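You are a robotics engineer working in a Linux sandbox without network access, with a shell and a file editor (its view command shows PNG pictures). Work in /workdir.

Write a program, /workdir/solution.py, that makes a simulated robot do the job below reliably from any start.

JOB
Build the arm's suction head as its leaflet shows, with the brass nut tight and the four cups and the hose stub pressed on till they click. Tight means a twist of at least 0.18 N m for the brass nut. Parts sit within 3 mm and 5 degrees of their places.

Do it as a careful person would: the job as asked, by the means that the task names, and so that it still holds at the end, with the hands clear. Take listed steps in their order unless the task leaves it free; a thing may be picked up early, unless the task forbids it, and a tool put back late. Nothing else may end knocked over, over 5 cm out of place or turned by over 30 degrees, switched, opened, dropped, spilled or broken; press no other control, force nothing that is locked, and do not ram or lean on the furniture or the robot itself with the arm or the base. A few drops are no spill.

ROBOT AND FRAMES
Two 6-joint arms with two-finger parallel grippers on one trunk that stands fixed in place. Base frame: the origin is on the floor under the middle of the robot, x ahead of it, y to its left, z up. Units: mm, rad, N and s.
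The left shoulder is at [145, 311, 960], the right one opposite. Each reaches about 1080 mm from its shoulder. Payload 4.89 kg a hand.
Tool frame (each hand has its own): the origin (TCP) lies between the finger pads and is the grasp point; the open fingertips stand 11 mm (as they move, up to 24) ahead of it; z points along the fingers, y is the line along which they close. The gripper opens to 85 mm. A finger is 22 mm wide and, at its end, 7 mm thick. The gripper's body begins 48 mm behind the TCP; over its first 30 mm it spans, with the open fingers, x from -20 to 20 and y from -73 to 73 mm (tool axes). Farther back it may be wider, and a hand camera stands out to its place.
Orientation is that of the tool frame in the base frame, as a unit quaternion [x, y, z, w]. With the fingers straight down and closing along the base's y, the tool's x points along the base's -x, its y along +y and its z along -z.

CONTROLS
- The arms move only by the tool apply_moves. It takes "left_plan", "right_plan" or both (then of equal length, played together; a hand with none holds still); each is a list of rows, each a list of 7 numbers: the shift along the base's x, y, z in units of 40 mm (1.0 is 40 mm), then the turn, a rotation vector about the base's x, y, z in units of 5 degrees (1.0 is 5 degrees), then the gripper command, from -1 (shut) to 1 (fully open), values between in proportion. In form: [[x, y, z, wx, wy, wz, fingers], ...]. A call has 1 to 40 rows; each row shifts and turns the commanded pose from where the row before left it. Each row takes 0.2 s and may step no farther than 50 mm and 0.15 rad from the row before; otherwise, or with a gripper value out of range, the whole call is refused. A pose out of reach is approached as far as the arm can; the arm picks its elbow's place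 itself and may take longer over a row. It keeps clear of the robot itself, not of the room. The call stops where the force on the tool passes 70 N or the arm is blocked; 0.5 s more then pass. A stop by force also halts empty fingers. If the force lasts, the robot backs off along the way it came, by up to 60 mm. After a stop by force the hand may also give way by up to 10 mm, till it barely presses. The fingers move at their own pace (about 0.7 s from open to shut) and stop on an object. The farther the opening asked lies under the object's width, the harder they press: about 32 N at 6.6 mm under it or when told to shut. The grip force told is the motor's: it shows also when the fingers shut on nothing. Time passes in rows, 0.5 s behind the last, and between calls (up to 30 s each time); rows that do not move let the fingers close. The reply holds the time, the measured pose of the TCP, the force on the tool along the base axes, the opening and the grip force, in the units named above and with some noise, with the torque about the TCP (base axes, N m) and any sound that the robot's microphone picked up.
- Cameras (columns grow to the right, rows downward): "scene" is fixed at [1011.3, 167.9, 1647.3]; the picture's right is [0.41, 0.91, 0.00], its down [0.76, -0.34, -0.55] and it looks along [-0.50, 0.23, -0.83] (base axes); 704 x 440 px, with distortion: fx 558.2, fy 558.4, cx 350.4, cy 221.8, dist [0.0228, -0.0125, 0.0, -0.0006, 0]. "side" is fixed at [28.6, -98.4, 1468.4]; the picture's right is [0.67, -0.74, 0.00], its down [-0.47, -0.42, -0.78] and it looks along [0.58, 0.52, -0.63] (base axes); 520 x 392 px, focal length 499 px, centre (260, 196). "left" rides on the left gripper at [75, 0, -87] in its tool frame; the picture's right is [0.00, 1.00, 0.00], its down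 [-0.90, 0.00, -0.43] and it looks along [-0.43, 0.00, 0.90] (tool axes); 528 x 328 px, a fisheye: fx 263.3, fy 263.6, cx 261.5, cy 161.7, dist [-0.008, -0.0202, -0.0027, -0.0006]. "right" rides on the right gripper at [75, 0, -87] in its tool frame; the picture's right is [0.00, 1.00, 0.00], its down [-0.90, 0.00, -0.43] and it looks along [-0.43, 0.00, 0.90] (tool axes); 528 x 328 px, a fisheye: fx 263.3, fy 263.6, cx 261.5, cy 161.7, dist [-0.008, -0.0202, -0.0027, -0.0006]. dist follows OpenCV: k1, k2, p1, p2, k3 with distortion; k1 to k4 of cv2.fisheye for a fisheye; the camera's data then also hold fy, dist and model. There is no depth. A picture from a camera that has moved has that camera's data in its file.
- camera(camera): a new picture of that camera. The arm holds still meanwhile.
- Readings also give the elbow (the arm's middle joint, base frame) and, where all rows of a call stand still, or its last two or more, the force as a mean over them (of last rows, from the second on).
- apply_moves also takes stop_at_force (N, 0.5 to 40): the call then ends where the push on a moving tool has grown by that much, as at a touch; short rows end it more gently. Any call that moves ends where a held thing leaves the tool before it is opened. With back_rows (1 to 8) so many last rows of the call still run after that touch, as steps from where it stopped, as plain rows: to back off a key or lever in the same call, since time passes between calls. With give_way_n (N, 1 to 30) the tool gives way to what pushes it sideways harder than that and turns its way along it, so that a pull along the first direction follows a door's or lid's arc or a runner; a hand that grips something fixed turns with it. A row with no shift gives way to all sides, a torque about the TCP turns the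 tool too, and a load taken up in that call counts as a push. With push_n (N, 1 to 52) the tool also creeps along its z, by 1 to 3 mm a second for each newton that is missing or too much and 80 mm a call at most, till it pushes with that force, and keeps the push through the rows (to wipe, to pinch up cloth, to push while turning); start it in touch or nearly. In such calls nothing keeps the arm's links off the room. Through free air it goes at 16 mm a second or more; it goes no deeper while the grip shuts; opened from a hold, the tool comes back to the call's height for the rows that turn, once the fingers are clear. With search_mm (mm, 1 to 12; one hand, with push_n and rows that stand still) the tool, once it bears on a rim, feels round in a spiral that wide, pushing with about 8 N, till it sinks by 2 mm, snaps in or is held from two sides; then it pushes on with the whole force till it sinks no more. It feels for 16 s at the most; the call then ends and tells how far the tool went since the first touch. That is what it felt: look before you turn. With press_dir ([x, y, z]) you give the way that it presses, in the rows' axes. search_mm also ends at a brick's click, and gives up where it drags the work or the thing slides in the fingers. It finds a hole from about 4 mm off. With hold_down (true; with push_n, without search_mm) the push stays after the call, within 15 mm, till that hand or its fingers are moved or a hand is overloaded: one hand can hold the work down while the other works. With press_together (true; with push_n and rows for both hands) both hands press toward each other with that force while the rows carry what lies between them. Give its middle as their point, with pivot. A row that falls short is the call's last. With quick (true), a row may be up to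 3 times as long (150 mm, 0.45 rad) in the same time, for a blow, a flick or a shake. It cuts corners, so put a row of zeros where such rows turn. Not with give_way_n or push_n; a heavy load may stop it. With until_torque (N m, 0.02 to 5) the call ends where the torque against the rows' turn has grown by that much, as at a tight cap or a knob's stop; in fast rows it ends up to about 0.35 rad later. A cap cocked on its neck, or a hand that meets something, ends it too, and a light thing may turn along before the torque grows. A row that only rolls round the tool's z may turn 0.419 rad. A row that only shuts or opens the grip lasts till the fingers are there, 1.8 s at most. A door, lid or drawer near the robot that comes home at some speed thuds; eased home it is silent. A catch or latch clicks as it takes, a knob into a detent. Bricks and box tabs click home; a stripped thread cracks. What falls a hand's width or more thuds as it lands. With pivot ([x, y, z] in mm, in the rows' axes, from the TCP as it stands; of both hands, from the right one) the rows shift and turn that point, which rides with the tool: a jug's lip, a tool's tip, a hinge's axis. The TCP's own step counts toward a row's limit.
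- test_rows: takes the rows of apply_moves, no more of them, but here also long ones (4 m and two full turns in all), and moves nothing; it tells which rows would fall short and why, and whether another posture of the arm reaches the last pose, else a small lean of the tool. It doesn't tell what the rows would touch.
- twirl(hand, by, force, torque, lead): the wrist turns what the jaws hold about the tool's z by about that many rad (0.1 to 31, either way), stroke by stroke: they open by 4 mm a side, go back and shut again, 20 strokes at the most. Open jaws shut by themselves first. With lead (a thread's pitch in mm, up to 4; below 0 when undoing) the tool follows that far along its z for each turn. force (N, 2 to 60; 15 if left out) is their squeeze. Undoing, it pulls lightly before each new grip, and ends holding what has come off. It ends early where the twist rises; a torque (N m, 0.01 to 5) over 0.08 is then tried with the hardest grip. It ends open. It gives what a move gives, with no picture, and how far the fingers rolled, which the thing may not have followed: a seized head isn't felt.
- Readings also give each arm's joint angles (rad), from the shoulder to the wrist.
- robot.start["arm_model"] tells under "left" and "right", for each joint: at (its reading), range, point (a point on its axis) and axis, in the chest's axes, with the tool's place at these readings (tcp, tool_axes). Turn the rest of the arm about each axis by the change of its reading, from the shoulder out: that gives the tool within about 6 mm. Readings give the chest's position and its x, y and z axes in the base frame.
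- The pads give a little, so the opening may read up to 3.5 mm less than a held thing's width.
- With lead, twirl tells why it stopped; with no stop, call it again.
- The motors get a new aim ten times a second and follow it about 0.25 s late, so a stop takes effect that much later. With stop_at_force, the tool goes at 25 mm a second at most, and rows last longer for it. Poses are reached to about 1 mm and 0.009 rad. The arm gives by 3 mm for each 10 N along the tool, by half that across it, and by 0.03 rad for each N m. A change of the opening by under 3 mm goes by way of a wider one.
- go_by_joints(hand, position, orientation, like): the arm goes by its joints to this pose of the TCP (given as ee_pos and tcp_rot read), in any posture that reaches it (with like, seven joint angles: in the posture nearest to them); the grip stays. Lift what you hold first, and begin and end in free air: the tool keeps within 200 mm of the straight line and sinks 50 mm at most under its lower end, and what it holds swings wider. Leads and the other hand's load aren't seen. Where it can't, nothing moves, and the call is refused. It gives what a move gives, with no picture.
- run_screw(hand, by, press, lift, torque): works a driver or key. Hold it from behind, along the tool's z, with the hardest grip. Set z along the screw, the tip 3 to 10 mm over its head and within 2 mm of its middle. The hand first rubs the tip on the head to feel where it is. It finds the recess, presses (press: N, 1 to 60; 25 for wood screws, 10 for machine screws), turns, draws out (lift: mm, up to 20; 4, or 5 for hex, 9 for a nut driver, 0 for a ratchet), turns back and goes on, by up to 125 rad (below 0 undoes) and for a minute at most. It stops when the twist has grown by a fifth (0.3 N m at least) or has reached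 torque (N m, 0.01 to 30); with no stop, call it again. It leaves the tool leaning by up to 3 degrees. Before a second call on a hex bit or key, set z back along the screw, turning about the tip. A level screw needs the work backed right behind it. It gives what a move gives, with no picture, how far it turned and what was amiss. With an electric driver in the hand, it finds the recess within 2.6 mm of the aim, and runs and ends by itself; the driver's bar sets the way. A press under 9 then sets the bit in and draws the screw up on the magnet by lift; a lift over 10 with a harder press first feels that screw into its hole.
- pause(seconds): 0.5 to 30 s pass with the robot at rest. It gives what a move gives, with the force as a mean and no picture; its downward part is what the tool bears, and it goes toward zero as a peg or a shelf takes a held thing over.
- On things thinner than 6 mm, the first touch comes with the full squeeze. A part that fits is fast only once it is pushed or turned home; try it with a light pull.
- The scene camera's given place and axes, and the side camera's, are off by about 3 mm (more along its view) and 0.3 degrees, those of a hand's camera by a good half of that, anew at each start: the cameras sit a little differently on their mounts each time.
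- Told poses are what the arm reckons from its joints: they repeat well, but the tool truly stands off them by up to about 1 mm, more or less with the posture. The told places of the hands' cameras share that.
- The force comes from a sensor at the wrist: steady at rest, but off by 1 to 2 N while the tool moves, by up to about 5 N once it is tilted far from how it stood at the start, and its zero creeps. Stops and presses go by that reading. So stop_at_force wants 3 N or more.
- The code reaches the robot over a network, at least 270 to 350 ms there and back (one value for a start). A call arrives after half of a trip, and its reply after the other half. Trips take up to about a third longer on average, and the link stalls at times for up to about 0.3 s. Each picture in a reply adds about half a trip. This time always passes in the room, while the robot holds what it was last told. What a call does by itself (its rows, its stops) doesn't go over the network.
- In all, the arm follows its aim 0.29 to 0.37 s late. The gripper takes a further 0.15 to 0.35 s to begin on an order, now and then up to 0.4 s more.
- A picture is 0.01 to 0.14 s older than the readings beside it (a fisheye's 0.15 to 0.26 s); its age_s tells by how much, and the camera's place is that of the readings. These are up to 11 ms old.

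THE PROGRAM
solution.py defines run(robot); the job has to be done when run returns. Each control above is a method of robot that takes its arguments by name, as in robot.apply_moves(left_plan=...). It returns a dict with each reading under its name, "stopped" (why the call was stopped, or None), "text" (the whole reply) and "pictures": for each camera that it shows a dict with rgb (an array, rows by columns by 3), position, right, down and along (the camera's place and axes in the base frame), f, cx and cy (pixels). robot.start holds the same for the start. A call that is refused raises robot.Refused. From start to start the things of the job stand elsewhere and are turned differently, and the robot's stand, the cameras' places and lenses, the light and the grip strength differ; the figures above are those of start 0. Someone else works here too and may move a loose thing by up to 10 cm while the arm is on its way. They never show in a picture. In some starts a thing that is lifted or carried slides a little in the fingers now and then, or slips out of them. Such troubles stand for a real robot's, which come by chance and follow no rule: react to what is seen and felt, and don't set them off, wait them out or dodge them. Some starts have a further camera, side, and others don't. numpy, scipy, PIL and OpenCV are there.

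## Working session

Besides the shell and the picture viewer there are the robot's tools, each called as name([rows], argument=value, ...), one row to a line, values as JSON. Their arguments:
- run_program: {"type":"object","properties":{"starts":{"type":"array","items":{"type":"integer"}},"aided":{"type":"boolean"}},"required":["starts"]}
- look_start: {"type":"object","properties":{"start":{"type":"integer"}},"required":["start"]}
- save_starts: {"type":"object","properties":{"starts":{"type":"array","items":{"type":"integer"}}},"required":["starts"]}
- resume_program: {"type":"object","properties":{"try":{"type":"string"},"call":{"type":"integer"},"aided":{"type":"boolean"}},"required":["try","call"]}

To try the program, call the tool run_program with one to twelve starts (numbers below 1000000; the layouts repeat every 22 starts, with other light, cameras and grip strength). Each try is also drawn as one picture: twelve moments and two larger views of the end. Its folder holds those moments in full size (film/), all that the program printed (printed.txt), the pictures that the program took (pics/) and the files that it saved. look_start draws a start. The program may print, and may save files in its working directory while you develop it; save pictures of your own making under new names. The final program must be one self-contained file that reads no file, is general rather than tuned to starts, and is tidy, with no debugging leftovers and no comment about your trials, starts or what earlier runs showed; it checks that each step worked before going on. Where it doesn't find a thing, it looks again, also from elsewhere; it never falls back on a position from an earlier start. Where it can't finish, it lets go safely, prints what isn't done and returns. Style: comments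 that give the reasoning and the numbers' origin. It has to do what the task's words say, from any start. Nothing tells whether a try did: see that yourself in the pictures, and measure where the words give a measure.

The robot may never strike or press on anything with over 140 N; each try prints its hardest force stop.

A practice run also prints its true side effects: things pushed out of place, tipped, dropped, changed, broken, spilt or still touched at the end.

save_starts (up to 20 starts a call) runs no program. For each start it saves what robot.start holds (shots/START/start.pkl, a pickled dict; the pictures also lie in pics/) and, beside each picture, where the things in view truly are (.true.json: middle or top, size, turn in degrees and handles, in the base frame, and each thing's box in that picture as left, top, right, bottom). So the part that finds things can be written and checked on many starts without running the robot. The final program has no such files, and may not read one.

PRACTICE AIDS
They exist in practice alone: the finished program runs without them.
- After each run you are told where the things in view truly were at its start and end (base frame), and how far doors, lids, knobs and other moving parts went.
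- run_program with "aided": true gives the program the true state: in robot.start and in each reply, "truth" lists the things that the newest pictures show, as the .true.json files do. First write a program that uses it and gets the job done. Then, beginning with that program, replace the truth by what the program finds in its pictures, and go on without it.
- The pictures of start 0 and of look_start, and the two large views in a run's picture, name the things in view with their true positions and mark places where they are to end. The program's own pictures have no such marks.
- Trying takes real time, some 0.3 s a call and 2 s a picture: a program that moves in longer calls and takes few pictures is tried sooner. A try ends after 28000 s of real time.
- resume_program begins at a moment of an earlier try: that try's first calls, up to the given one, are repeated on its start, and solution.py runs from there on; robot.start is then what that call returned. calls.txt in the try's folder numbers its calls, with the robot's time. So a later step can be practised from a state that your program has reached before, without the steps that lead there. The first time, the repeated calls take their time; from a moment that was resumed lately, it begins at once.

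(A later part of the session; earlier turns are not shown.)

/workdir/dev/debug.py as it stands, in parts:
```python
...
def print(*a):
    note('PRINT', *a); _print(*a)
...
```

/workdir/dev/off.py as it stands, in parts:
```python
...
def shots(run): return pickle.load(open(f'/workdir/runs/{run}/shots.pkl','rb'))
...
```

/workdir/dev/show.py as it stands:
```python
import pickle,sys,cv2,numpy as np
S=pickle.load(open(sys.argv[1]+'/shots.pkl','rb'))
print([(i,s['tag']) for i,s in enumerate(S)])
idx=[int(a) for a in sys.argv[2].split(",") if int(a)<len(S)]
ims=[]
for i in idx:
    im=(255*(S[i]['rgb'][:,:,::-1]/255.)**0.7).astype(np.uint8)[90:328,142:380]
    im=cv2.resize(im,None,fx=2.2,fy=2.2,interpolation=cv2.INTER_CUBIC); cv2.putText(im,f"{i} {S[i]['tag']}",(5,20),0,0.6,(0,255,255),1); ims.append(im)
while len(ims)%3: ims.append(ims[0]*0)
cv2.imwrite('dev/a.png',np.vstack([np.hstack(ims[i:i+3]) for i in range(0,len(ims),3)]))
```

```bash
cd /workdir; for s in 13 18; do echo "#### $s"; awk '/===== brass nut/{c=1} /===== suction cup/{c=0} c' runs/030_start$s/log.txt | cut -c1-190 | grep -v "n=2  p=\|n=16  p\|snapshot\|    held\|left [1-9]" | head -130; done
```

```text
#### 13
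    ===== brass nut
#185 t=323 l n=13  p=[795.9, -169.0, 878.8] y=-0 F=[-0.3, -0.3, -0.6] T=-0.01 w=45.0 
#186 shot 69 left 
    seen brass nut 0 0.98 [ 786.76 -175.5   740.  ] yaw 0.0 tilt 0.0 share 0.89/83
#187 t=325 l n=4  p=[788.1, -176.2, 790.6] y=-0 F=[0.1, -0.5, -0.1] T=0.02 w=45.0 
#188 shot 70 left 
    close [ 786.84 -175.78  740.  ] yaw -0.0 tilt 0.0 share 0.87/85
#189 t=328 l n=3 {'stop_at_force': 5} p=[788.4, -177.0, 771.7] y=-0 F=[0.1, -0.6, 0.2] T=0.04 w=45.0 
#191 shot 71 left 
    gripped [ 786.45 -175.98  740.  ] yaw -0.0 tilt 0.0 share 0.82/87
    set down [689. -78. 772.] lean 15.24 room 15.0
#192 t=334 l n=13  p=[745.3, -135.2, 834.0] y=29 F=[-0.2, -0.2, -0.9] T=-0.01 w=0.0 stopped in row 8 (left hand): the held thing left the tool
    PRINT Trying again: the left arm was stopped in row 8 (left hand): the held thing left the tool; the commanded pose is now the measured one.
#194 t=337 l n=5  p=[745.3, -135.6, 881.6] y=29 F=[0.3, -0.4, -1.0] T=0.0 w=36.0 
#195 t=339 l n=3  p=[745.3, -135.6, 881.6] y=29 F=[-0.1, -0.4, -0.9] T=-0.01 w=36.0 
    plan brass nut left 0.0 room 15.0 distance 880.58
#196 t=342 l n=8  p=[744.2, -135.6, 881.3] y=74 F=[-0.4, -0.7, -0.4] T=0.01 w=44.0 
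#197 shot 72 left 
    seen brass nut 90 0.89 [ 879.61 -251.16  754.  ] yaw -142.3 tilt 90.0 share 0.45/112
    seen brass nut 0 0.57 [ 897.64 -260.58  740.  ] yaw 0.0 tilt 0.0 share 0.38/95
#198 t=346 l n=14  p=[753.8, -139.0, 930.3] y=150 F=[-0.3, -0.6, -0.3] T=0.01 w=44.0 
#199 shot 73 left 
    seen brass nut 90 0.95 [ 773.77 -230.01  754.  ] yaw 79.1 tilt 90.0 share 0.63/68
    seen brass nut 0 0.95 [ 774.6  -239.35  740.  ] yaw -0.0 tilt 0.0 share 0.97/92
#200 t=353 l n=21  p=[774.5, -237.4, 881.8] y=-83 F=[0.0, -0.2, 0.8] T=0.04 w=44.0 
#201 shot 74 left 
    seen brass nut 0 0.96 [ 774.94 -238.97  740.  ] yaw 0.0 tilt 0.0 share 0.78/72
    seen brass nut 90 0.86 [ 774.28 -238.81  754.  ] yaw 149.3 tilt 90.0 share 0.47/112
#202 t=356 l n=5  p=[774.8, -236.5, 790.2] y=-83 F=[0.0, -0.1, 0.4] T=0.03 w=44.0 
#203 shot 75 left 
    close [ 774.65 -238.93  740.  ] yaw 0.0 tilt 0.0 share 0.68/72
#204 t=358 l n=3 {'stop_at_force': 5} p=[774.8, -236.3, 772.6] y=-83 F=[-0.4, 0.0, 0.9] T=0.06 w=44.0 
#206 shot 76 left 
    gripped [ 775.08 -239.36  740.  ] yaw -0.0 tilt 0.0 share 0.68/72
    set down [ 651. -117.  773.] lean 24.9 room 15.0
#207 t=365 l n=11  p=[650.5, -118.1, 835.1] y=-127 F=[-0.5, -0.5, -0.5] T=0.04 w=28.5 
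#208 shot 77 left ['brass nut [648.0, -121.0, 809.0] 149.0 t179']
#209 t=369 l n=10 {'stop_at_force': 5} p=[650.8, -118.5, 772.7] y=-127 F=[-0.5, 0.2, 1.4] T=0.06 w=28.5 stopped in row 10 (left hand): the force on the tool changed by as much as was asked
    touched at [ 648.09617143 -120.60015411  740.0701633 ] height 0.03 tilt 0.17
#211 t=373 l n=6  p=[650.2, -118.3, 881.5] y=-127 F=[-0.4, -0.3, 0.1] T=0.0 w=36.9 
    plan brass nut left 0.0 room 15.0 distance 798.77
#212 t=375 l n=6  p=[649.1, -120.9, 882.3] y=-135 F=[-0.4, -0.3, -0.5] T=0.0 w=45.0 
#213 shot 78 left 
    seen brass nut 0 0.98 [ 647.83 -120.22  740.  ] yaw -0.0 tilt 0.0 share 0.81/86
    seen brass nut 90 0.96 [ 651.24 -121.47  754.  ] yaw 179.1 tilt 90.0 share 0.38/112
#214 t=379 l n=5  p=[648.0, -122.2, 787.2] y=-135 F=[-0.2, -0.2, -0.4] T=0.02 w=45.0 
#215 shot 79 left 
    close [ 647.63 -120.53  740.  ] yaw 0.0 tilt 0.0 share 0.85/91
#216 t=381 l n=3 {'stop_at_force': 5} p=[647.5, -121.4, 769.8] y=-135 F=[-0.4, 0.0, -0.2] T=0.02 w=45.0 
#218 shot 80 left 
    gripped [ 647.29 -119.62  740.  ] yaw 0.0 tilt 0.0 share 0.70/92
    room 7.1
#219 t=387 l n=14  p=[589.0, 72.2, 884.5] y=-141 F=[-0.1, -0.7, -0.7] T=0.02 w=27.9 
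#220 shot 81 left ['brass nut [589.0, 72.0, 862.0] 142.0 t180']
    head [588.61  74.34 740.  ] yaw -51.8 tilt 0.0 share 0.73/213
#221 t=389 l n=3  p=[588.3, 72.9, 872.7] y=-141 F=[-0.3, -0.5, -1.0] T=0.0 w=27.9 
#222 shot 82 left ['brass nut [589.0, 73.0, 850.0] 142.0 t180']
    head [588.39  74.3  740.  ] yaw -51.6 tilt 0.0 share 0.63/191
    shift [ 0.12 -0.07 -0.  ] turn 0.0 tilt 0.24
#223 t=391 l n=1  p=[588.3, 73.0, 872.6] y=-141 F=[-0.3, -0.5, -1.1] T=0.02 w=27.9 
#224 t=393 l n=3 {'stop_at_force': 6.0} p=[588.8, 72.7, 855.6] y=-141 F=[-0.3, -0.8, 0.9] T=0.02 w=27.9 stopped in row 3 (left hand): the force on the tool changed by as much as was asked
    gap -0.64
#225 t=398 l n=10 {'push_n': 8, 'until_torque': 0.08} p=[589.1, 72.5, 849.9] y=-11 F=[0.5, -0.3, 5.8] T=0.02 w=27.9 
    left -1.43
#229 t=413 l n=15 {'push_n': 8, 'until_torque': 0.08} p=[589.0, 73.3, 849.0] y=44 F=[0.8, -1.5, 1.3] T=0.0 w=27.9 stopped in row 14 (left hand): the torque grew by the amount asked
    left -2.42
#231 t=416 l n=3  p=[589.2, 73.1, 856.6] y=74 F=[-0.5, -0.4, -0.6] T=-0.01 w=37.5 
#233 t=419 l n=3 {'push_n': 10.074} p=[589.6, 73.1, 855.9] y=74 F=[-2.6, 0.7, 8.6] T=0.01 w=27.9 
#234 t=422 l n=8 {'push_n': 10.074, 'until_torque': np.float64(0.21)} p=[589.4, 73.0, 854.1] y=56 F=[-0.4, -1.7, 8.6] T=0.07 w=27.9 
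    tighten back 0.0 squeeze 22.0 goal 0.21 0.21 False sunk 2.14
#238 t=429 l n=3 {'push_n': 9.798} p=[589.4, 72.8, 855.3] y=55 F=[-2.3, 1.0, 9.6] T=0.02 w=27.9 
#239 t=431 l n=8 {'push_n': 9.798, 'until_torque': np.float64(0.21)} p=[589.5, 73.0, 854.0] y=37 F=[-1.4, 0.5, 8.7] T=0.07 w=27.9 
    tighten back 0.0 squeeze 21.9 goal 0.21 0.21 False sunk 2.24
#241 t=435 l n=3  p=[589.6, 73.1, 856.4] y=67 F=[-0.2, -0.6, -0.1] T=-0.01 w=37.5 
#243 t=439 l n=3 {'push_n': 9.982} p=[589.4, 72.9, 855.3] y=67 F=[-3.0, 0.9, 10.6] T=0.0 w=27.9 
#244 t=441 l n=8 {'push_n': 9.982, 'until_torque': np.float64(0.205)} p=[589.6, 72.8, 853.9] y=49 F=[-1.5, -0.3, 8.7] T=0.05 w=27.9 
    tighten back 0.0 squeeze 21.7 goal 0.2 0.2 False sunk 2.34
#246 t=445 l n=3  p=[589.3, 73.7, 856.3] y=79 F=[-0.2, -0.6, -0.2] T=0.0 w=37.5 
#248 t=448 l n=3 {'push_n': 9.982} p=[589.5, 73.7, 855.1] y=79 F=[-2.5, 1.0, 8.6] T=0.01 w=27.9 
#249 t=451 l n=8 {'push_n': 9.982, 'until_torque': np.float64(0.205)} p=[589.9, 72.9, 854.2] y=61 F=[0.1, 1.2, 8.5] T=0.05 w=27.9 
    tighten back 0.0 squeeze 21.9 goal 0.2 0.2 False sunk 2.04
#253 t=458 l n=3 {'push_n': 10.166} p=[589.1, 72.8, 856.3] y=61 F=[-1.7, 0.9, 10.9] T=0.02 w=27.9 
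#254 t=461 l n=8 {'push_n': 10.166, 'until_torque': np.float64(0.205)} p=[590.0, 73.0, 854.8] y=43 F=[0.2, 0.7, 7.9] T=0.05 w=27.9 
    tighten back 0.0 squeeze 21.6 goal 0.2 0.2 False sunk 1.44
#256 t=465 l n=4  p=[589.1, 73.2, 879.5] y=42 F=[-0.3, -0.6, -0.5] T=0.0 w=36.3 
    PRINT Trying again: the brass nut does not get tight.
#257 t=466 l n=3  p=[589.1, 73.2, 879.6] y=42 F=[-0.2, -0.6, -0.9] T=0.0 w=36.3 
#258 shot 83 left 
    head [589.6   74.56 740.  ] yaw -53.7 tilt 0.0 share 0.49/191
    find head [588.39450721  74.29711462 739.99999978] [589.33  74.3  740.  ] yaw 123.9 tilt 0.0 share 0.84/184
    base [589.15  73.98 740.  ] yaw -53.7 tilt 0.0 share 0.81/145
    placed [589.75  74.07 825.81] yaw 123.9 tilt 0.3 share 0.74/90 [ 0.42 -0.23 -0.19] best [589.75  74.07 825.81] yaw 123.9 tilt 0.3 share 0.74/90
#259 t=475 l n=7  p=[589.5, 73.3, 879.6] y=82 F=[-0.4, -0.3, -0.3] T=0.01 w=36.3 
#260 t=477 l n=3  p=[589.2, 73.1, 874.0] y=82 F=[-0.1, -0.3, -0.2] T=0.02 w=36.3 
#261 shot 84 left 
    close [590.19  73.99 826.  ] yaw 123.9 tilt 0.0 share 0.75/91
#262 t=479 l n=3 {'stop_at_force': 5} p=[589.7, 72.9, 855.7] y=82 F=[-0.2, -0.2, -0.5] T=0.01 w=36.3 
#264 shot 85 left 
    gripped [590.38  73.91 826.  ] yaw 123.9 tilt 0.0 share 0.64/92
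#265 t=483 l n=1 {'stop_at_force': 6.0} p=[589.7, 72.9, 855.8] y=82 F=[0.0, -0.2, 0.2] T=0.03 w=28.8 stopped in row 1 (left hand): the force on the tool changed by as much as was asked
    gap -0.1
#266 t=485 l n=4 {'push_n': 8, 'until_torque': 0.08} p=[589.8, 72.5, 851.7] y=-10 F=[-0.9, 0.4, 8.2] T=0.04 w=27.9 
    left -0.42
#270 t=498 l n=15 {'push_n': 8, 'until_torque': 0.08} p=[589.4, 72.8, 850.5] y=154 F=[-0.1, -0.1, 1.4] T=0.01 w=27.9 stopped in row 9 (left hand): the torque grew by the amount asked
    left -1.03
#274 t=504 l n=3 {'push_n': 10.028} p=[590.0, 72.6, 853.6] y=154 F=[-1.9, 1.0, 8.3] T=0.04 w=27.9 
#275 t=507 l n=8 {'push_n': 10.028, 'until_torque': np.float64(0.19)} p=[590.4, 72.5, 853.1] y=136 F=[-1.9, 0.8, 9.4] T=0.06 w=27.9 
    tighten back 0.0 squeeze 21.8 goal 0.21 0.19 False sunk 2.8
#279 t=514 l n=3 {'push_n': 10.258000000000001} p=[590.4, 72.4, 854.7] y=136 F=[-2.3, 0.8, 8.8] T=0.05 w=27.9 
#280 t=516 l n=8 {'push_n': 10.258000000000001, 'until_torque': np.float64(0.18)} p=[590.7, 72.3, 853.8] y=117 F=[-2.5, 1.2, 8.6] T=0.07 w=27.9 
    tighten back 0.0 squeeze 21.6 goal 0.21 0.18 False sunk 2.1
#284 t=523 l n=3 {'push_n': 9.89} p=[589.6, 72.3, 854.3] y=117 F=[-1.8, 1.0, 8.9] T=0.02 w=27.9 
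#285 t=526 l n=8 {'push_n': 9.89, 'until_torque': np.float64(0.205)} p=[590.3, 72.3, 853.8] y=99 F=[-1.1, 0.8, 8.7] T=0.08 w=27.9 
    tighten back 0.0 squeeze 21.8 goal 0.2 0.2 False sunk 2.1
#289 t=533 l n=3 {'push_n': 9.844} p=[590.2, 72.1, 854.8] y=99 F=[-2.3, 0.9, 9.7] T=0.04 w=27.9 
#290 t=535 l n=8 {'push_n': 9.844, 'until_torque': np.float64(0.185)} p=[590.5, 71.9, 854.0] y=81 F=[-2.1, 0.3, 9.7] T=0.08 w=27.9 
    tighten back 0.0 squeeze 21.3 goal 0.2 0.18 False sunk 1.9
#294 t=542 l n=3 {'push_n': 9.982} p=[590.5, 72.2, 854.1] y=81 F=[-1.0, -1.3, 10.1] T=0.04 w=27.9 
#295 t=545 l n=8 {'push_n': 9.982, 'until_torque': np.float64(0.185)} p=[590.2, 72.1, 853.3] y=63 F=[-2.7, 0.8, 11.8] T=0.1 w=27.9 
    tighten back 0.0 squeeze 21.5 goal 0.2 0.18 False sunk 2.6
#297 t=549 l n=4  p=[590.0, 72.3, 878.5] y=63 F=[-0.2, -0.4, -0.4] T=0.01 w=36.3 
    PRINT Trying again: the brass nut does not get tight.
#298 t=551 l n=3  p=[590.1, 72.3, 878.5] y=63 F=[-0.2, -0.4, -0.5] T=0.01 w=36.3 
#299 shot 86 left 
    head [590.3   74.33 740.  ] yaw 121.4 tilt 0.0 share 0.80/163
    placed [590.22  73.74 826.18] yaw 121.4 tilt 0.4 share 0.60/91 [-0.08 -0.59  0.18] best [590.22  73.74 826.18] yaw 121.4 tilt 0.4 share 0.60/91
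#300 t=553 l n=5  p=[590.9, 73.3, 878.5] y=82 F=[-0.1, -0.2, -0.3] T=0.01 w=36.3 
#301 t=555 l n=3  p=[590.0, 72.8, 874.6] y=82 F=[-0.1, -0.2, -0.3] T=0.02 w=36.3 
#302 shot 87 left 
    close [590.51  73.08 826.  ] yaw 121.4 tilt 0.0 share 0.73/91
#### 18
    ===== brass nut
    plan brass nut right 15.0 room 15.0 distance 906.33
#156 t=278 l n=22  p=[379.8, 479.8, 1059.1] y=-145 F=[-0.3, 0.1, -0.1] T=0.0 w=58.0 
#157 t=283 r n=21  p=[918.1, -126.1, 881.6] y=90 F=[-0.3, -0.1, 0.8] T=-0.02 w=44.0 
#158 shot 58 right 
    seen brass nut 0 0.97 [ 920.49 -122.35  740.  ] yaw 0.0 tilt 0.0 share 0.79/72
#159 t=286 r n=5  p=[920.2, -121.6, 790.4] y=90 F=[-0.3, 0.5, -0.3] T=-0.04 w=44.0 
#160 shot 59 right 
    close [ 920.42 -122.68  740.  ] yaw -0.0 tilt 0.0 share 0.85/85
#161 t=288 r n=3 {'stop_at_force': 5} p=[920.6, -121.7, 771.5] y=90 F=[0.0, -0.4, 0.5] T=0.01 w=44.0 
#163 shot 60 right 
    gripped [ 921.43 -122.84  740.  ] yaw -0.0 tilt 0.0 share 0.80/84
    set down [670. 129. 771.] lean 15.14 room 15.0
#164 t=294 r n=23  p=[828.3, -29.1, 886.7] y=104 F=[-1.0, 0.2, -0.5] T=-0.03 w=0.0 stopped in row 12 (right hand): the held thing left the tool
    PRINT Trying again: the right arm was stopped in row 12 (right hand): the held thing left the tool; the commanded pose is now the measured one.
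#166 t=297 r n=3  p=[828.1, -29.7, 887.1] y=104 F=[0.4, 0.1, 0.2] T=0.0 w=36.0 
#167 t=299 r n=3  p=[828.1, -29.7, 887.1] y=104 F=[0.3, 0.2, 0.5] T=-0.01 w=36.0 
    plan brass nut left 0.0 room 12.34 distance 891.67
#168 t=304 r n=19  p=[378.9, -479.8, 1059.7] y=145 F=[0.0, -0.2, -0.1] T=-0.02 w=36.0 
#169 t=309 l n=22  p=[828.7, -29.3, 879.9] y=-144 F=[-0.3, -0.1, -0.7] T=0.0 w=44.0 
#170 shot 61 left 
    seen brass nut 90 0.97 [859.73 -70.68 754.  ] yaw 174.1 tilt 90.0 share 0.57/68
    seen brass nut 0 0.98 [867.92 -71.27 740.  ] yaw -0.0 tilt 0.0 share 0.90/90
#171 t=317 l n=30  p=[869.6, -70.6, 880.4] y=-0 F=[-0.4, 1.6, 0.6] T=-0.09 w=44.0 
#172 shot 62 left 
    seen brass nut 0 0.98 [867.32 -71.86 740.  ] yaw 0.0 tilt 0.0 share 0.81/72
    seen brass nut 90 0.92 [871.25 -73.37 754.  ] yaw -25.2 tilt 90.0 share 0.45/69
#173 t=320 l n=4  p=[867.9, -70.3, 789.9] y=-0 F=[-0.5, 1.2, 0.4] T=-0.05 w=44.0 
#174 shot 63 left 
    close [866.7  -72.47 740.  ] yaw -0.0 tilt 0.0 share 0.86/84
#175 t=322 l n=3 {'stop_at_force': 5} p=[867.7, -71.3, 772.7] y=-0 F=[-1.0, 0.7, 0.5] T=-0.03 w=43.6 
#177 shot 64 left 
    gripped [866.52 -72.58 740.  ] yaw -0.0 tilt 0.0 share 0.88/86
    set down [800. 122. 772.] lean 15.26 room 15.0
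#178 t=329 l n=15  p=[800.0, 122.2, 835.3] y=83 F=[-1.0, 0.9, -0.2] T=-0.03 w=28.4 
#179 shot 65 left ['brass nut [800.0, 121.0, 809.0] 10.0 t0']
#180 t=334 l n=10 {'stop_at_force': 5} p=[799.7, 122.4, 772.9] y=83 F=[-0.4, 1.5, 0.3] T=-0.01 w=28.4 stopped in row 10 (left hand): the force on the tool changed by as much as was asked
    touched at [799.97053612 119.84068556 740.42069652] height 0.4 tilt 0.1
#182 t=337 l n=6  p=[799.6, 122.4, 881.2] y=83 F=[-0.6, 1.1, 0.1] T=-0.03 w=36.4 
    plan brass nut left 0.0 room 15.0 distance 798.54
#183 t=339 l n=5  p=[800.1, 121.0, 881.4] y=90 F=[-0.3, 0.9, -0.8] T=0.0 w=44.4 
#184 shot 66 left 
    seen brass nut 0 0.99 [800.08 120.55 740.  ] yaw 0.0 tilt 0.0 share 0.95/87
    seen brass nut 90 0.97 [799.08 114.84 754.  ] yaw 78.2 tilt 90.0 share 0.43/112
#185 t=342 l n=5  p=[799.6, 120.9, 787.9] y=90 F=[-0.3, -0.2, 0.3] T=0.0 w=44.4 
#186 shot 67 left 
    close [800.15 119.81 740.  ] yaw 0.0 tilt 0.0 share 1.00/91
#187 t=345 l n=3 {'stop_at_force': 5} p=[799.9, 121.1, 770.3] y=90 F=[-0.3, -0.1, 0.2] T=0.01 w=44.4 
#189 shot 68 left 
    gripped [800.36 119.62 740.  ] yaw 0.0 tilt 0.0 share 0.98/91
    room 7.73
#190 t=350 l n=12  p=[728.1, -37.2, 885.2] y=97 F=[0.0, 0.7, -0.2] T=0.0 w=28.4 
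#191 shot 69 left ['brass nut [728.0, -37.0, 862.0] 19.0 t0']
    head [729.11 -38.6  740.  ] yaw -53.4 tilt 0.0 share 0.72/199
#192 t=352 l n=3  p=[728.4, -37.2, 873.1] y=97 F=[0.0, 0.6, 0.0] T=0.01 w=28.4 
#193 shot 70 left ['brass nut [729.0, -37.0, 849.0] 19.0 t0']
    head [729.19 -38.64 740.  ] yaw -53.4 tilt 0.0 share 0.69/171
    shift [ 0.09  0.01 -0.  ] turn 0.0 tilt 0.18
#194 t=354 l n=1  p=[728.4, -37.1, 873.1] y=97 F=[-0.1, 0.6, 0.0] T=0.01 w=28.4 
#195 t=356 l n=3 {'stop_at_force': 6.0} p=[728.5, -37.5, 863.7] y=97 F=[0.1, 0.0, 0.4] T=0.0 w=28.4 stopped in row 3 (left hand): the force on the tool changed by as much as was asked
    gap 7.12
#196 t=358 l n=5 {'push_n': 8, 'until_torque': 0.08} p=[728.8, -37.0, 863.2] y=-14 F=[-1.6, 0.6, 6.0] T=0.03 w=28.0 
#200 t=372 l n=15 {'push_n': 8, 'until_torque': 0.08} p=[728.6, -37.0, 861.9] y=-14 F=[-1.7, 1.5, 9.4] T=0.02 w=28.8 
#204 t=385 l n=15 {'push_n': 8, 'until_torque': 0.08} p=[728.8, -37.0, 859.2] y=-14 F=[-1.0, -0.1, 6.1] T=0.02 w=28.8 
#208 t=399 l n=15 {'push_n': 8, 'until_torque': 0.08} p=[728.6, -36.8, 858.6] y=-14 F=[-1.7, 1.1, 7.7] T=0.04 w=28.4 
#212 t=413 l n=15 {'push_n': 8, 'until_torque': 0.08} p=[729.1, -37.1, 857.2] y=-14 F=[-1.5, 0.9, 7.6] T=0.03 w=28.0 
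#216 t=427 l n=15 {'push_n': 8, 'until_torque': 0.08} p=[728.8, -37.0, 855.8] y=-14 F=[-1.7, 1.7, 8.0] T=0.03 w=28.8 
    left 0.87
#220 t=441 l n=15 {'push_n': 8, 'until_torque': 0.08} p=[728.8, -36.9, 855.1] y=-14 F=[-0.9, 1.1, 7.6] T=0.06 w=28.8 
    left -0.3
#224 t=450 l n=15 {'push_n': 8, 'until_torque': 0.08} p=[729.3, -36.8, 855.3] y=-73 F=[-0.6, -0.2, 0.2] T=-0.05 w=28.4 stopped in row 4 (left hand): the torque grew by the amount asked
    left -0.43
#234 t=467 l n=3 {'push_n': 17} p=[729.3, -36.6, 857.0] y=-65 F=[-6.5, 3.0, 16.7] T=-0.04 w=28.0 
#235 t=469 l n=8 {'push_n': 17, 'until_torque': np.float64(0.28)} p=[730.5, -37.2, 855.9] y=-74 F=[-1.5, -0.2, 1.3] T=-0.04 w=28.0 stopped in row 5 (left hand): the torque grew by the amount
    tighten back 8.0 squeeze 39.1 goal 0.28 0.28 True sunk 0.68
#239 t=476 l n=3 {'push_n': 17} p=[730.6, -37.2, 855.9] y=-74 F=[-4.2, 2.3, 18.4] T=0.05 w=28.0 
#240 t=477 l n=8 {'push_n': 17, 'until_torque': np.float64(0.25)} p=[731.0, -37.1, 855.6] y=-76 F=[-0.7, 0.4, 1.3] T=-0.06 w=28.0 stopped in row 3 (left hand): the torque grew by the amount 
    tighten back 0.0 squeeze 38.7 goal 0.28 0.25 True sunk 0.98
#242 t=480 l n=4  p=[731.0, -37.0, 879.2] y=-76 F=[-0.5, -0.2, 0.1] T=-0.01 w=36.4 
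#243 shot 71 left 
    head [731.19 -38.48 740.  ] yaw -53.5 tilt 0.0 share 0.47/172
    find head [729.18812015 -38.63688267 740.00000018] [731.22 -38.69 740.  ] yaw 86.2 tilt 0.0 share 0.85/189
    base [731.7 -38.  740. ] yaw -95.3 tilt 0.0 share 0.69/145
    placed [731.53 -38.33 826.15] yaw 86.2 tilt 0.2 share 0.81/90 [0.31 0.36 0.15] best [731.63 -38.78 827.37] yaw 86.2 tilt 0.4 share 0.84/89
```

```bash
cd /workdir; python - <<'E'
import pickle
S=pickle.load(open('runs/030_start1/shots.pkl','rb'))
for i in (69,70,90,98,109,119,123):
    print(i,[(o['centre'],o['tilt']) for o in S[i]['truth'] if 'cup' in o['name']])
E
python dev/show.py runs/030_start1 70,119,120,121,122,123 >/dev/null; cp dev/a.png dev/b.png; python dev/show.py runs/030_start13 69,70,78,79,80,82 >/dev/null
```

```text
69 [([569.0, 6.0, 754.0], 0), ([808.0, -355.0, 754.0], 0), ([759.0, -73.0, 754.0], 0), ([636.0, -36.0, 846.0], 1)]
70 [([569.0, 6.0, 754.0], 0), ([808.0, -355.0, 754.0], 0), ([759.0, -73.0, 754.0], 0), ([637.0, -38.0, 828.0], 0)]
90 [([649.0, -35.0, 857.0], 2), ([808.0, -355.0, 754.0], 0), ([759.0, -73.0, 754.0], 0), ([637.0, -37.0, 828.0], 2)]
98 [([649.0, -34.0, 828.0], 0), ([808.0, -355.0, 754.0], 0), ([759.0, -73.0, 754.0], 0), ([602.0, -16.0, 754.0], 180)]
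109 [([649.0, -35.0, 828.0], 0), ([590.0, -52.0, 828.0], 0), ([759.0, -73.0, 754.0], 0), ([602.0, -16.0, 754.0], 180)]
119 [([648.0, -35.0, 828.0], 0), ([590.0, -53.0, 828.0], 0), ([608.0, -111.0, 828.0], 0), ([602.0, -16.0, 754.0], 180)]
123 [([648.0, -35.0, 828.0], 0), ([590.0, -54.0, 828.0], 0), ([608.0, -112.0, 828.0], 0), ([602.0, -16.0, 754.0], 180)]
```

View /workdir/dev/b.png

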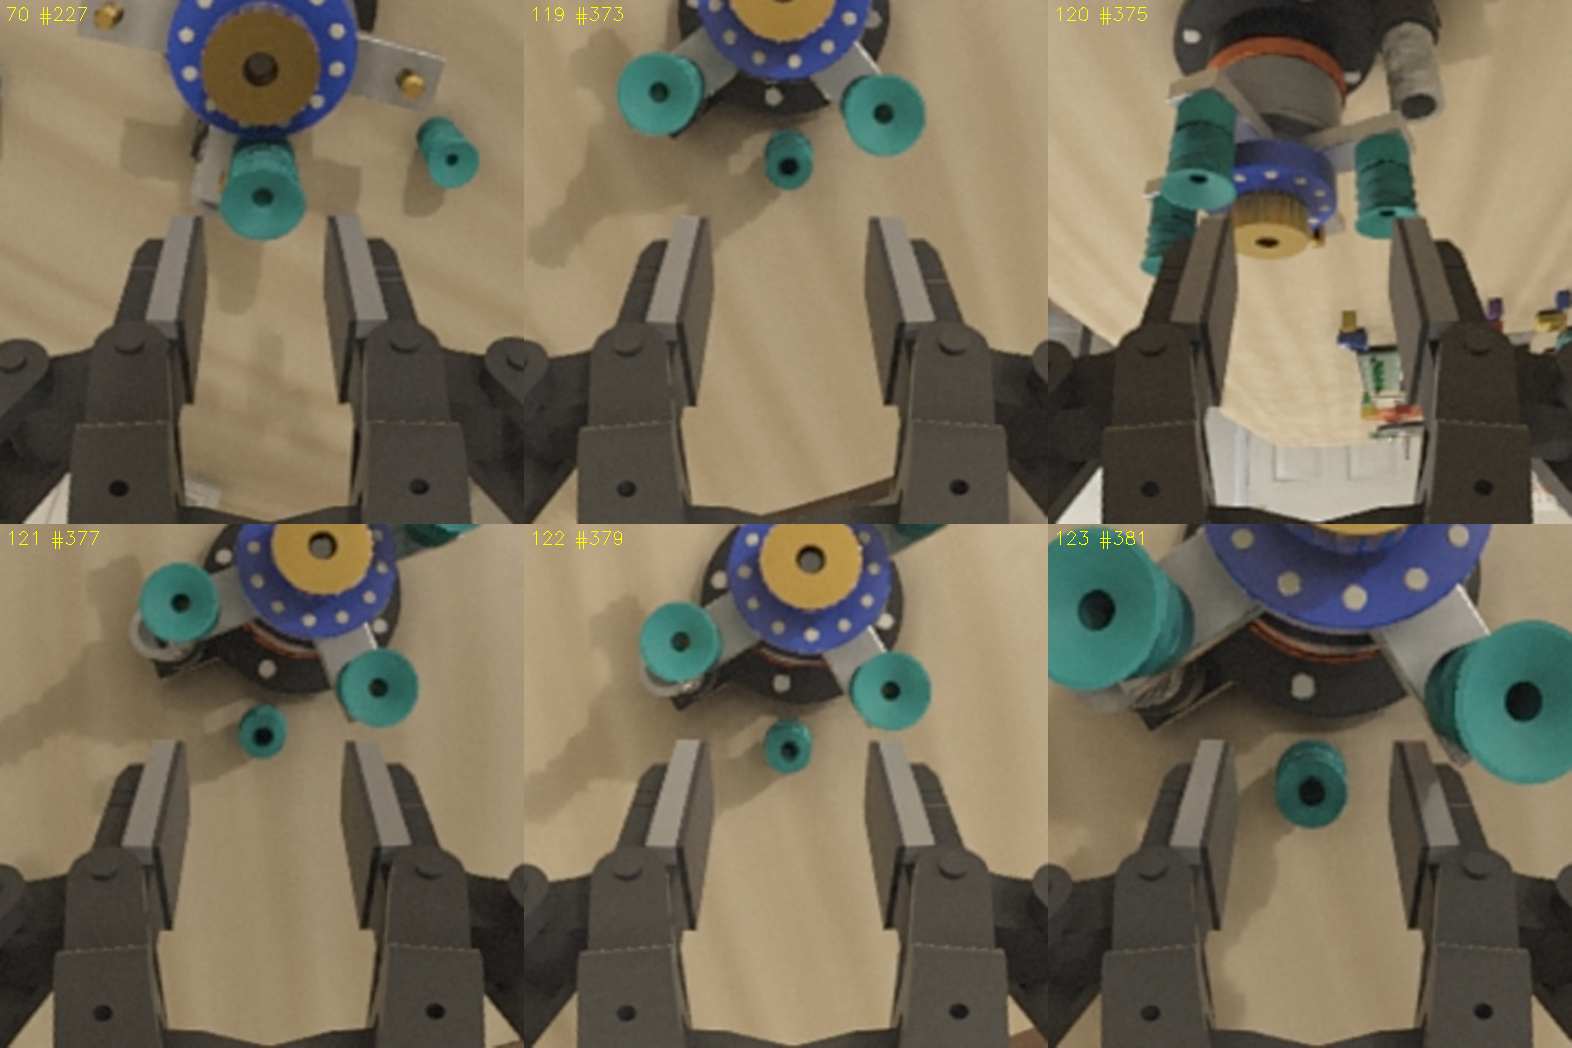

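View /workdir/dev/a.png

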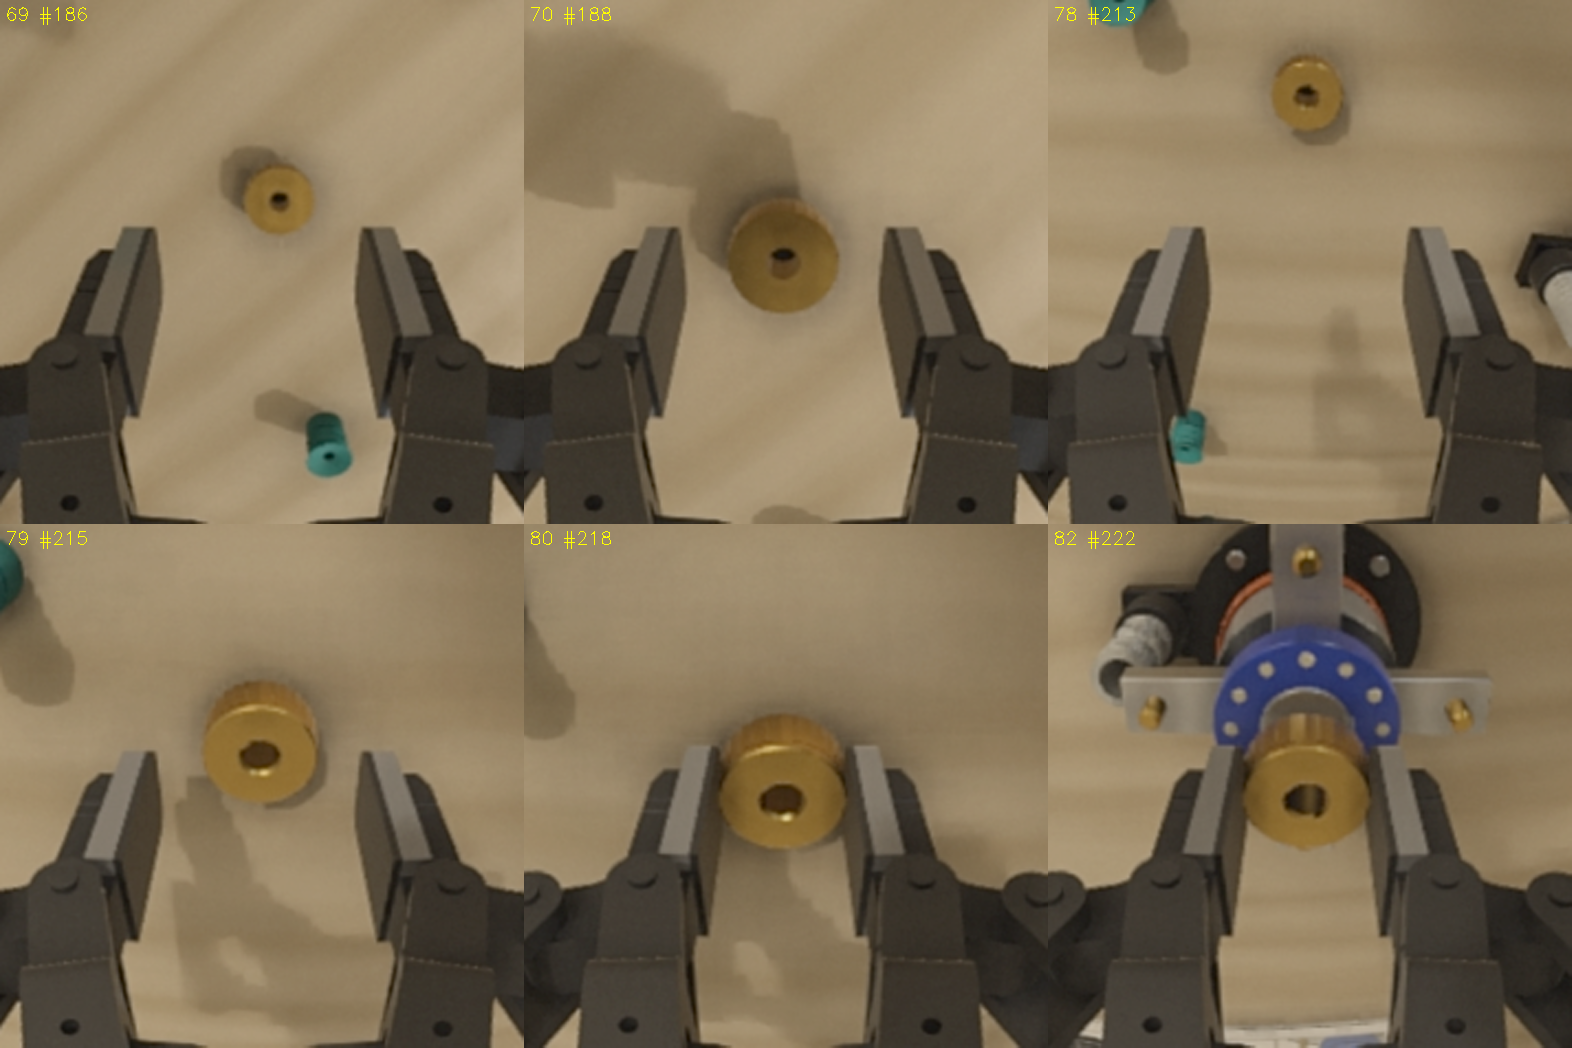

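```bash
cd /workdir; python - <<'E'
import pickle
S=pickle.load(open('runs/030_start3/shots.pkl','rb'));last=None
for i,s in enumerate(S):
    r=[(o['centre'],o['tilt'],o['yaw']) for o in s['truth'] if 'red heat' in o['name']]
    if r and r!=last: print(i,s['tag'],r); last=r
E
grep -n "=====\|PRINT" runs/030_start3/log.txt | head -20; awk '/===== hose stub/{c=1} /===== impeller/{c=0} c' runs/030_start3/log.txt | cut -c1-190 | grep -v "snapshot\|    held" | head -120
```

```text
0 #3 [([942.0, -207.0, 748.0], 0, -45.0)]
14 #35 [([958.0, -223.0, 747.0], 90, 135.0)]
2:    ===== head body
22:    ===== hose stub
30:    PRINT Trying again: the hose stub is no longer where it was seen.
49:    PRINT Trying again: the right arm was stopped in row 10 (right hand): the held thing left the tool; the commanded pose is now the measured one.
217:    ===== impeller
251:    ===== seal ring
283:    ===== pleated filter
337:    ===== filter cover
369:    ===== nozzle cross
401:    ===== light ring
453:    ===== brass nut
529:    ===== suction cup
563:    ===== suction cup
580:    PRINT Trying again: the suction cup has slid in the fingers.
625:    ===== suction cup
659:    ===== suction cup
713:    PRINT The suction head is built.
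    ===== hose stub
    plan hose stub right 0.0 room 15.0 distance 873.52
#17 t=41 r n=8  p=[885.9, -135.4, 879.4] y=112 F=[0.2, 0.2, -0.1] T=0.01 w=36.8 
#18 shot 8 right 
    seen hose stub 0 0.55 [ 884.1  -134.93  740.  ] yaw 0.0 tilt 0.0 share 0.97/94
#19 t=44 r n=4  p=[883.9, -133.8, 823.0] y=113 F=[0.3, 0.0, -0.2] T=0.03 w=36.8 
#20 shot 9 right 
    close [ 879.26 -137.08  740.  ] yaw 0.0 tilt 0.0 share 0.10/97
    PRINT Trying again: the hose stub is no longer where it was seen.
#21 t=46 r n=5  p=[884.3, -134.9, 879.0] y=113 F=[-0.1, 0.0, -0.7] T=0.0 w=36.8 
    plan hose stub right 0.0 room 15.0 distance 872.07
#22 t=48 r n=3  p=[884.0, -134.0, 879.0] y=120 F=[0.3, 0.2, -0.5] T=0.02 w=36.8 
#23 shot 10 right 
    seen hose stub 0 0.59 [ 905.14 -185.93  740.  ] yaw 0.0 tilt 0.0 share 0.98/101
    plan hose stub right 0.0 room 15.0 distance 877.02
#24 t=50 r n=4  p=[905.3, -184.9, 879.3] y=120 F=[0.2, 0.6, -0.3] T=0.03 w=36.8 
#25 shot 11 right 
    seen hose stub 0 0.47 [ 905.26 -186.08  740.  ] yaw 0.0 tilt 0.0 share 0.97/95
#26 t=52 r n=4  p=[904.7, -185.7, 823.6] y=120 F=[0.5, 0.3, -0.4] T=0.02 w=36.8 
#27 shot 12 right 
    close [ 905.16 -185.99  740.  ] yaw 0.0 tilt 0.0 share 0.94/98
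#28 t=55 r n=5 {'stop_at_force': 5} p=[905.5, -185.4, 791.4] y=120 F=[0.0, 0.0, 0.0] T=0.02 w=36.8 
#29 t=57 r n=2  p=[905.5, -185.4, 791.6] y=120 F=[0.1, 0.2, 0.7] T=0.01 w=18.8 
#30 shot 13 right 
    gripped [ 905.84 -186.22  740.  ] yaw 0.0 tilt 0.0 share 0.81/89
    room 15.0
#31 t=60 r n=14  p=[868.4, -115.1, 905.4] y=154 F=[-0.1, -0.3, -1.3] T=0.02 w=0.0 stopped in row 10 (right hand): the held thing left the tool
    PRINT Trying again: the right arm was stopped in row 10 (right hand): the held thing left the tool; the commanded pose is now the measured one.
#32 t=62 r n=2  p=[868.4, -115.5, 905.7] y=154 F=[-0.1, 0.4, 0.1] T=0.0 w=28.0 
#33 t=64 r n=3  p=[868.5, -115.5, 905.7] y=154 F=[-0.1, 0.1, -0.5] T=0.0 w=28.0 
#34 t=65 r n=3  p=[868.5, -115.5, 905.7] y=154 F=[-0.4, 0.4, -0.3] T=0.01 w=28.0 
#35 shot 14 right 
    head [778.55 -67.81 740.  ] yaw 22.1 tilt 0.0 share 0.97/91
    placed [832.35 -45.93 750.02] yaw 22.1 tilt 0.1 share 0.19/79 [0.08 0.02 0.02] best [832.39 -45.94 756.03] yaw 22.1 tilt 0.2 share 0.30/74
#36 t=68 r n=9  p=[806.9, -58.5, 930.0] y=-164 F=[0.5, 0.4, -0.4] T=0.0 w=28.0 
#37 shot 15 right 
    head [778.57 -68.48 740.  ] yaw 22.3 tilt 0.0 share 0.98/128
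    placed [832.35 -46.46 750.05] yaw 22.3 tilt 0.1 share 0.07/99 [0.12 0.01 0.05] best [832.22 -46.5  754.5 ] yaw 22.3 tilt 0.0 share 0.14/99
#38 t=73 r n=17  p=[759.2, -45.6, 930.0] y=-49 F=[0.7, 0.2, 0.0] T=0.02 w=28.0 
#39 shot 16 right 
    head [778.54 -68.25 740.  ] yaw 22.2 tilt 0.0 share 0.98/125
    placed [832.45 -46.   750.12] yaw 22.1 tilt 0.7 share 0.28/87 [0.19 0.36 0.12] best [832.35 -46.34 754.51] yaw 22.2 tilt 0.2 share 0.34/86
#40 t=81 r n=31  p=[773.8, -97.1, 929.8] y=82 F=[-0.2, 0.8, -0.5] T=0.0 w=28.0 
#41 shot 17 right 
    head [778.45 -67.93 740.  ] yaw 22.2 tilt 0.0 share 0.98/127
    placed [832.07 -46.09 749.99] yaw 22.2 tilt 0.2 share 0.24/68 [-0.1  -0.03 -0.01] best [832.07 -46.09 749.99] yaw 22.2 tilt 0.2 share 0.24/68
    plan hose stub right 0.0 room 15.0 distance 864.33
#42 t=84 r n=9  p=[868.8, -115.7, 879.5] y=116 F=[0.4, -0.1, -0.1] T=0.01 w=36.0 
#43 shot 18 right 
    seen hose stub 95 0.63 [ 907.36 -171.13  754.39] yaw 134.0 tilt 95.0 share 0.91/89
    seen hose stub 0 0.6 [ 916.46 -180.72  740.  ] yaw 0.0 tilt 0.0 share 0.31/104
    plan hose stub right 25.0 room 5.98 distance 894.81
#44 t=92 r n=27  p=[924.2, -188.9, 879.6] y=-46 F=[2.8, 0.6, -0.8] T=-0.15 w=36.0 
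#45 shot 19 right 
    seen hose stub 180 0.32 [ 921.61 -182.79  789.  ] yaw 180.0 tilt 180.0 share 0.50/36
    seen hose stub 180 0.42 [ 946.32 -146.67  789.  ] yaw 180.0 tilt 180.0 share 0.00/0
    seen hose stub 95 0.37 [ 932.83 -122.61  754.39] yaw 114.8 tilt 95.0 share 0.31/118
    seen hose stub 95 0.43 [ 843.17 -197.92  754.39] yaw 150.9 tilt 95.0 share 0.32/155
    seen hose stub 180 0.37 [ 866.32 -202.67  789.  ] yaw 180.0 tilt 180.0 share 0.00/0
    seen hose stub 0 0.3 [ 847.64 -189.99  740.  ] yaw -0.0 tilt 0.0 share 0.37/30
    seen hose stub 95 0.37 [ 809.76 -208.65  754.39] yaw -129.2 tilt 95.0 share 0.29/156
    seen hose stub 95 0.36 [932.89 -60.78 754.39] yaw 172.6 tilt 95.0 share 0.28/89
    seen hose stub 180 0.34 [1026.67 -281.07  789.  ] yaw 180.0 tilt 180.0 share 0.26/42
#46 t=99 r n=21  p=[921.2, -192.8, 929.6] y=-174 F=[-0.2, 0.0, -0.7] T=0.03 w=36.0 
#47 shot 20 right 
    seen hose stub 95 0.39 [ 907.06 -170.63  754.39] yaw 134.2 tilt 95.0 share 0.99/93
    seen hose stub 0 0.32 [ 915.37 -174.98  740.  ] yaw 0.0 tilt 0.0 share 0.38/90
    plan hose stub right 25.0 room 6.46 distance 894.72
#48 t=105 r n=21  p=[924.2, -187.5, 880.9] y=-46 F=[2.3, 1.0, -0.1] T=-0.13 w=36.0 
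#49 shot 21 right 
    seen hose stub 180 0.42 [ 948.08 -148.12  789.  ] yaw 180.0 tilt 180.0 share 0.00/0
    seen hose stub 95 0.35 [ 949.98 -165.48  754.39] yaw -71.5 tilt 95.0 share 0.38/92
    seen hose stub 95 0.42 [ 843.97 -195.81  754.39] yaw 149.9 tilt 95.0 share 0.34/155
    seen hose stub 180 0.36 [ 868.08 -202.12  789.  ] yaw 180.0 tilt 180.0 share 0.00/0
    seen hose stub 0 0.31 [ 847.62 -188.43  740.  ] yaw 0.0 tilt 0.0 share 0.33/30
    seen hose stub 95 0.35 [947.65 -78.4  754.39] yaw -143.8 tilt 95.0 share 0.34/91
    seen hose stub 95 0.35 [1009.93 -295.65  754.39] yaw -142.1 tilt 95.0 share 0.53/92
    seen hose stub 180 0.33 [1026.45 -291.03  789.  ] yaw -180.0 tilt 180.0 share 0.37/41
    plan hose stub right 25.0 room -4.95 distance 979.25
#50 t=115 r n=37  p=[1029.2, -279.3, 881.7] y=38 F=[-0.2, 0.8, -1.7] T=-0.05 w=36.0 
#51 shot 22 right 
    seen hose stub 95 0.31 [ 949.08 -261.21  754.39] yaw -157.4 tilt 95.0 share 0.40/153
    seen hose stub 95 0.3 [ 943.63 -238.61  754.39] yaw 117.7 tilt 95.0 share 0.45/155
    seen hose stub 95 0.35 [ 892.07 -208.08  754.39] yaw 122.0 tilt 95.0 share 0.23/156
    seen hose stub 95 0.33 [ 906.65 -170.42  754.39] yaw 134.5 tilt 95.0 share 0.80/155
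    seen hose stub 180 0.31 [ 931.27 -188.64  789.  ] yaw 180.0 tilt 180.0 share 0.57/42
    plan hose stub right 25.0 room 6.92 distance 894.49
#52 t=126 r n=37  p=[924.4, -187.9, 881.2] y=-46 F=[2.6, 1.0, -1.0] T=-0.14 w=36.0 
#53 shot 23 right 
    seen hose stub 180 0.41 [ 947.76 -147.82  789.  ] yaw 180.0 tilt 180.0 share 0.00/0
    seen hose stub 95 0.35 [ 959.78 -121.48  754.39] yaw 42.9 tilt 95.0 share 0.42/121
    seen hose stub 95 0.41 [ 853.88 -185.49  754.39] yaw 129.8 tilt 95.0 share 0.33/156
    seen hose stub 180 0.35 [ 863.12 -207.72  789.  ] yaw -180.0 tilt 180.0 share 0.17/23
    seen hose stub 95 0.36 [ 815.56 -210.67  754.39] yaw -131.5 tilt 95.0 share 0.29/156
    seen hose stub 95 0.36 [933.45 -55.19 754.39] yaw 170.0 tilt 95.0 share 0.32/107
    seen hose stub 180 0.35 [1022.49 -291.75  789.  ] yaw -180.0 tilt 180.0 share 0.41/41
#54 t=132 r n=21  p=[920.9, -192.7, 929.8] y=-174 F=[-0.1, 0.5, -0.3] T=0.02 w=36.0 
#55 shot 24 right 
    seen hose stub 95 0.36 [ 907.07 -170.59  754.39] yaw 134.0 tilt 95.0 share 0.94/93
    seen hose stub 0 0.3 [ 914.59 -174.57  740.  ] yaw 0.0 tilt 0.0 share 0.32/90
    plan hose stub right 25.0 room 6.44 distance 894.65
#56 t=139 r n=21  p=[924.4, -188.0, 881.8] y=-46 F=[2.9, 0.9, -0.9] T=-0.16 w=36.0 
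#57 shot 25 right 
    seen hose stub 180 0.33 [ 922.16 -182.57  789.  ] yaw 180.0 tilt 180.0 share 0.36/36
    seen hose stub 180 0.42 [ 948.01 -148.15  789.  ] yaw 180.0 tilt 180.0 share 0.00/0
    seen hose stub 95 0.36 [ 950.06 -165.68  754.39] yaw -71.2 tilt 95.0 share 0.36/92
    seen hose stub 95 0.43 [ 843.55 -196.78  754.39] yaw 150.9 tilt 95.0 share 0.30/155
    seen hose stub 180 0.35 [ 874.01 -206.15  789.  ] yaw 180.0 tilt 180.0 share 0.00/0
    seen hose stub 0 0.32 [ 863.67 -206.02  740.  ] yaw 0.0 tilt 0.0 share 0.21/28
    seen hose stub 95 0.37 [ 801.3  -201.78  754.39] yaw -142.6 tilt 95.0 share 0.34/156
    seen hose stub 95 0.37 [933.2  -64.74 754.39] yaw -176.1 tilt 95.0 share 0.27/92
    seen hose stub 180 0.33 [1023.05 -291.6   789.  ] yaw -180.0 tilt 180.0 share 0.34/41
    seen hose stub 0 0.3 [ 790.53 -227.59  740.  ] yaw -0.0 tilt 0.0 share 0.20/103
#58 t=146 r n=21  p=[920.5, -192.8, 929.7] y=-173 F=[0.2, 0.2, -0.5] T=0.01 w=36.0 
#59 shot 26 right 
    seen hose stub 95 0.38 [ 906.99 -170.69  754.39] yaw 133.9 tilt 95.0 share 0.90/93
    seen hose stub 0 0.32 [ 913.83 -175.    740.  ] yaw -0.0 tilt 0.0 share 0.36/90
    plan hose stub right 25.0 room 6.41 distance 894.53
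#60 t=152 r n=21  p=[924.5, -187.4, 881.7] y=-46 F=[2.6, 0.5, -0.4] T=-0.14 w=36.0 
#61 shot 27 right 
```

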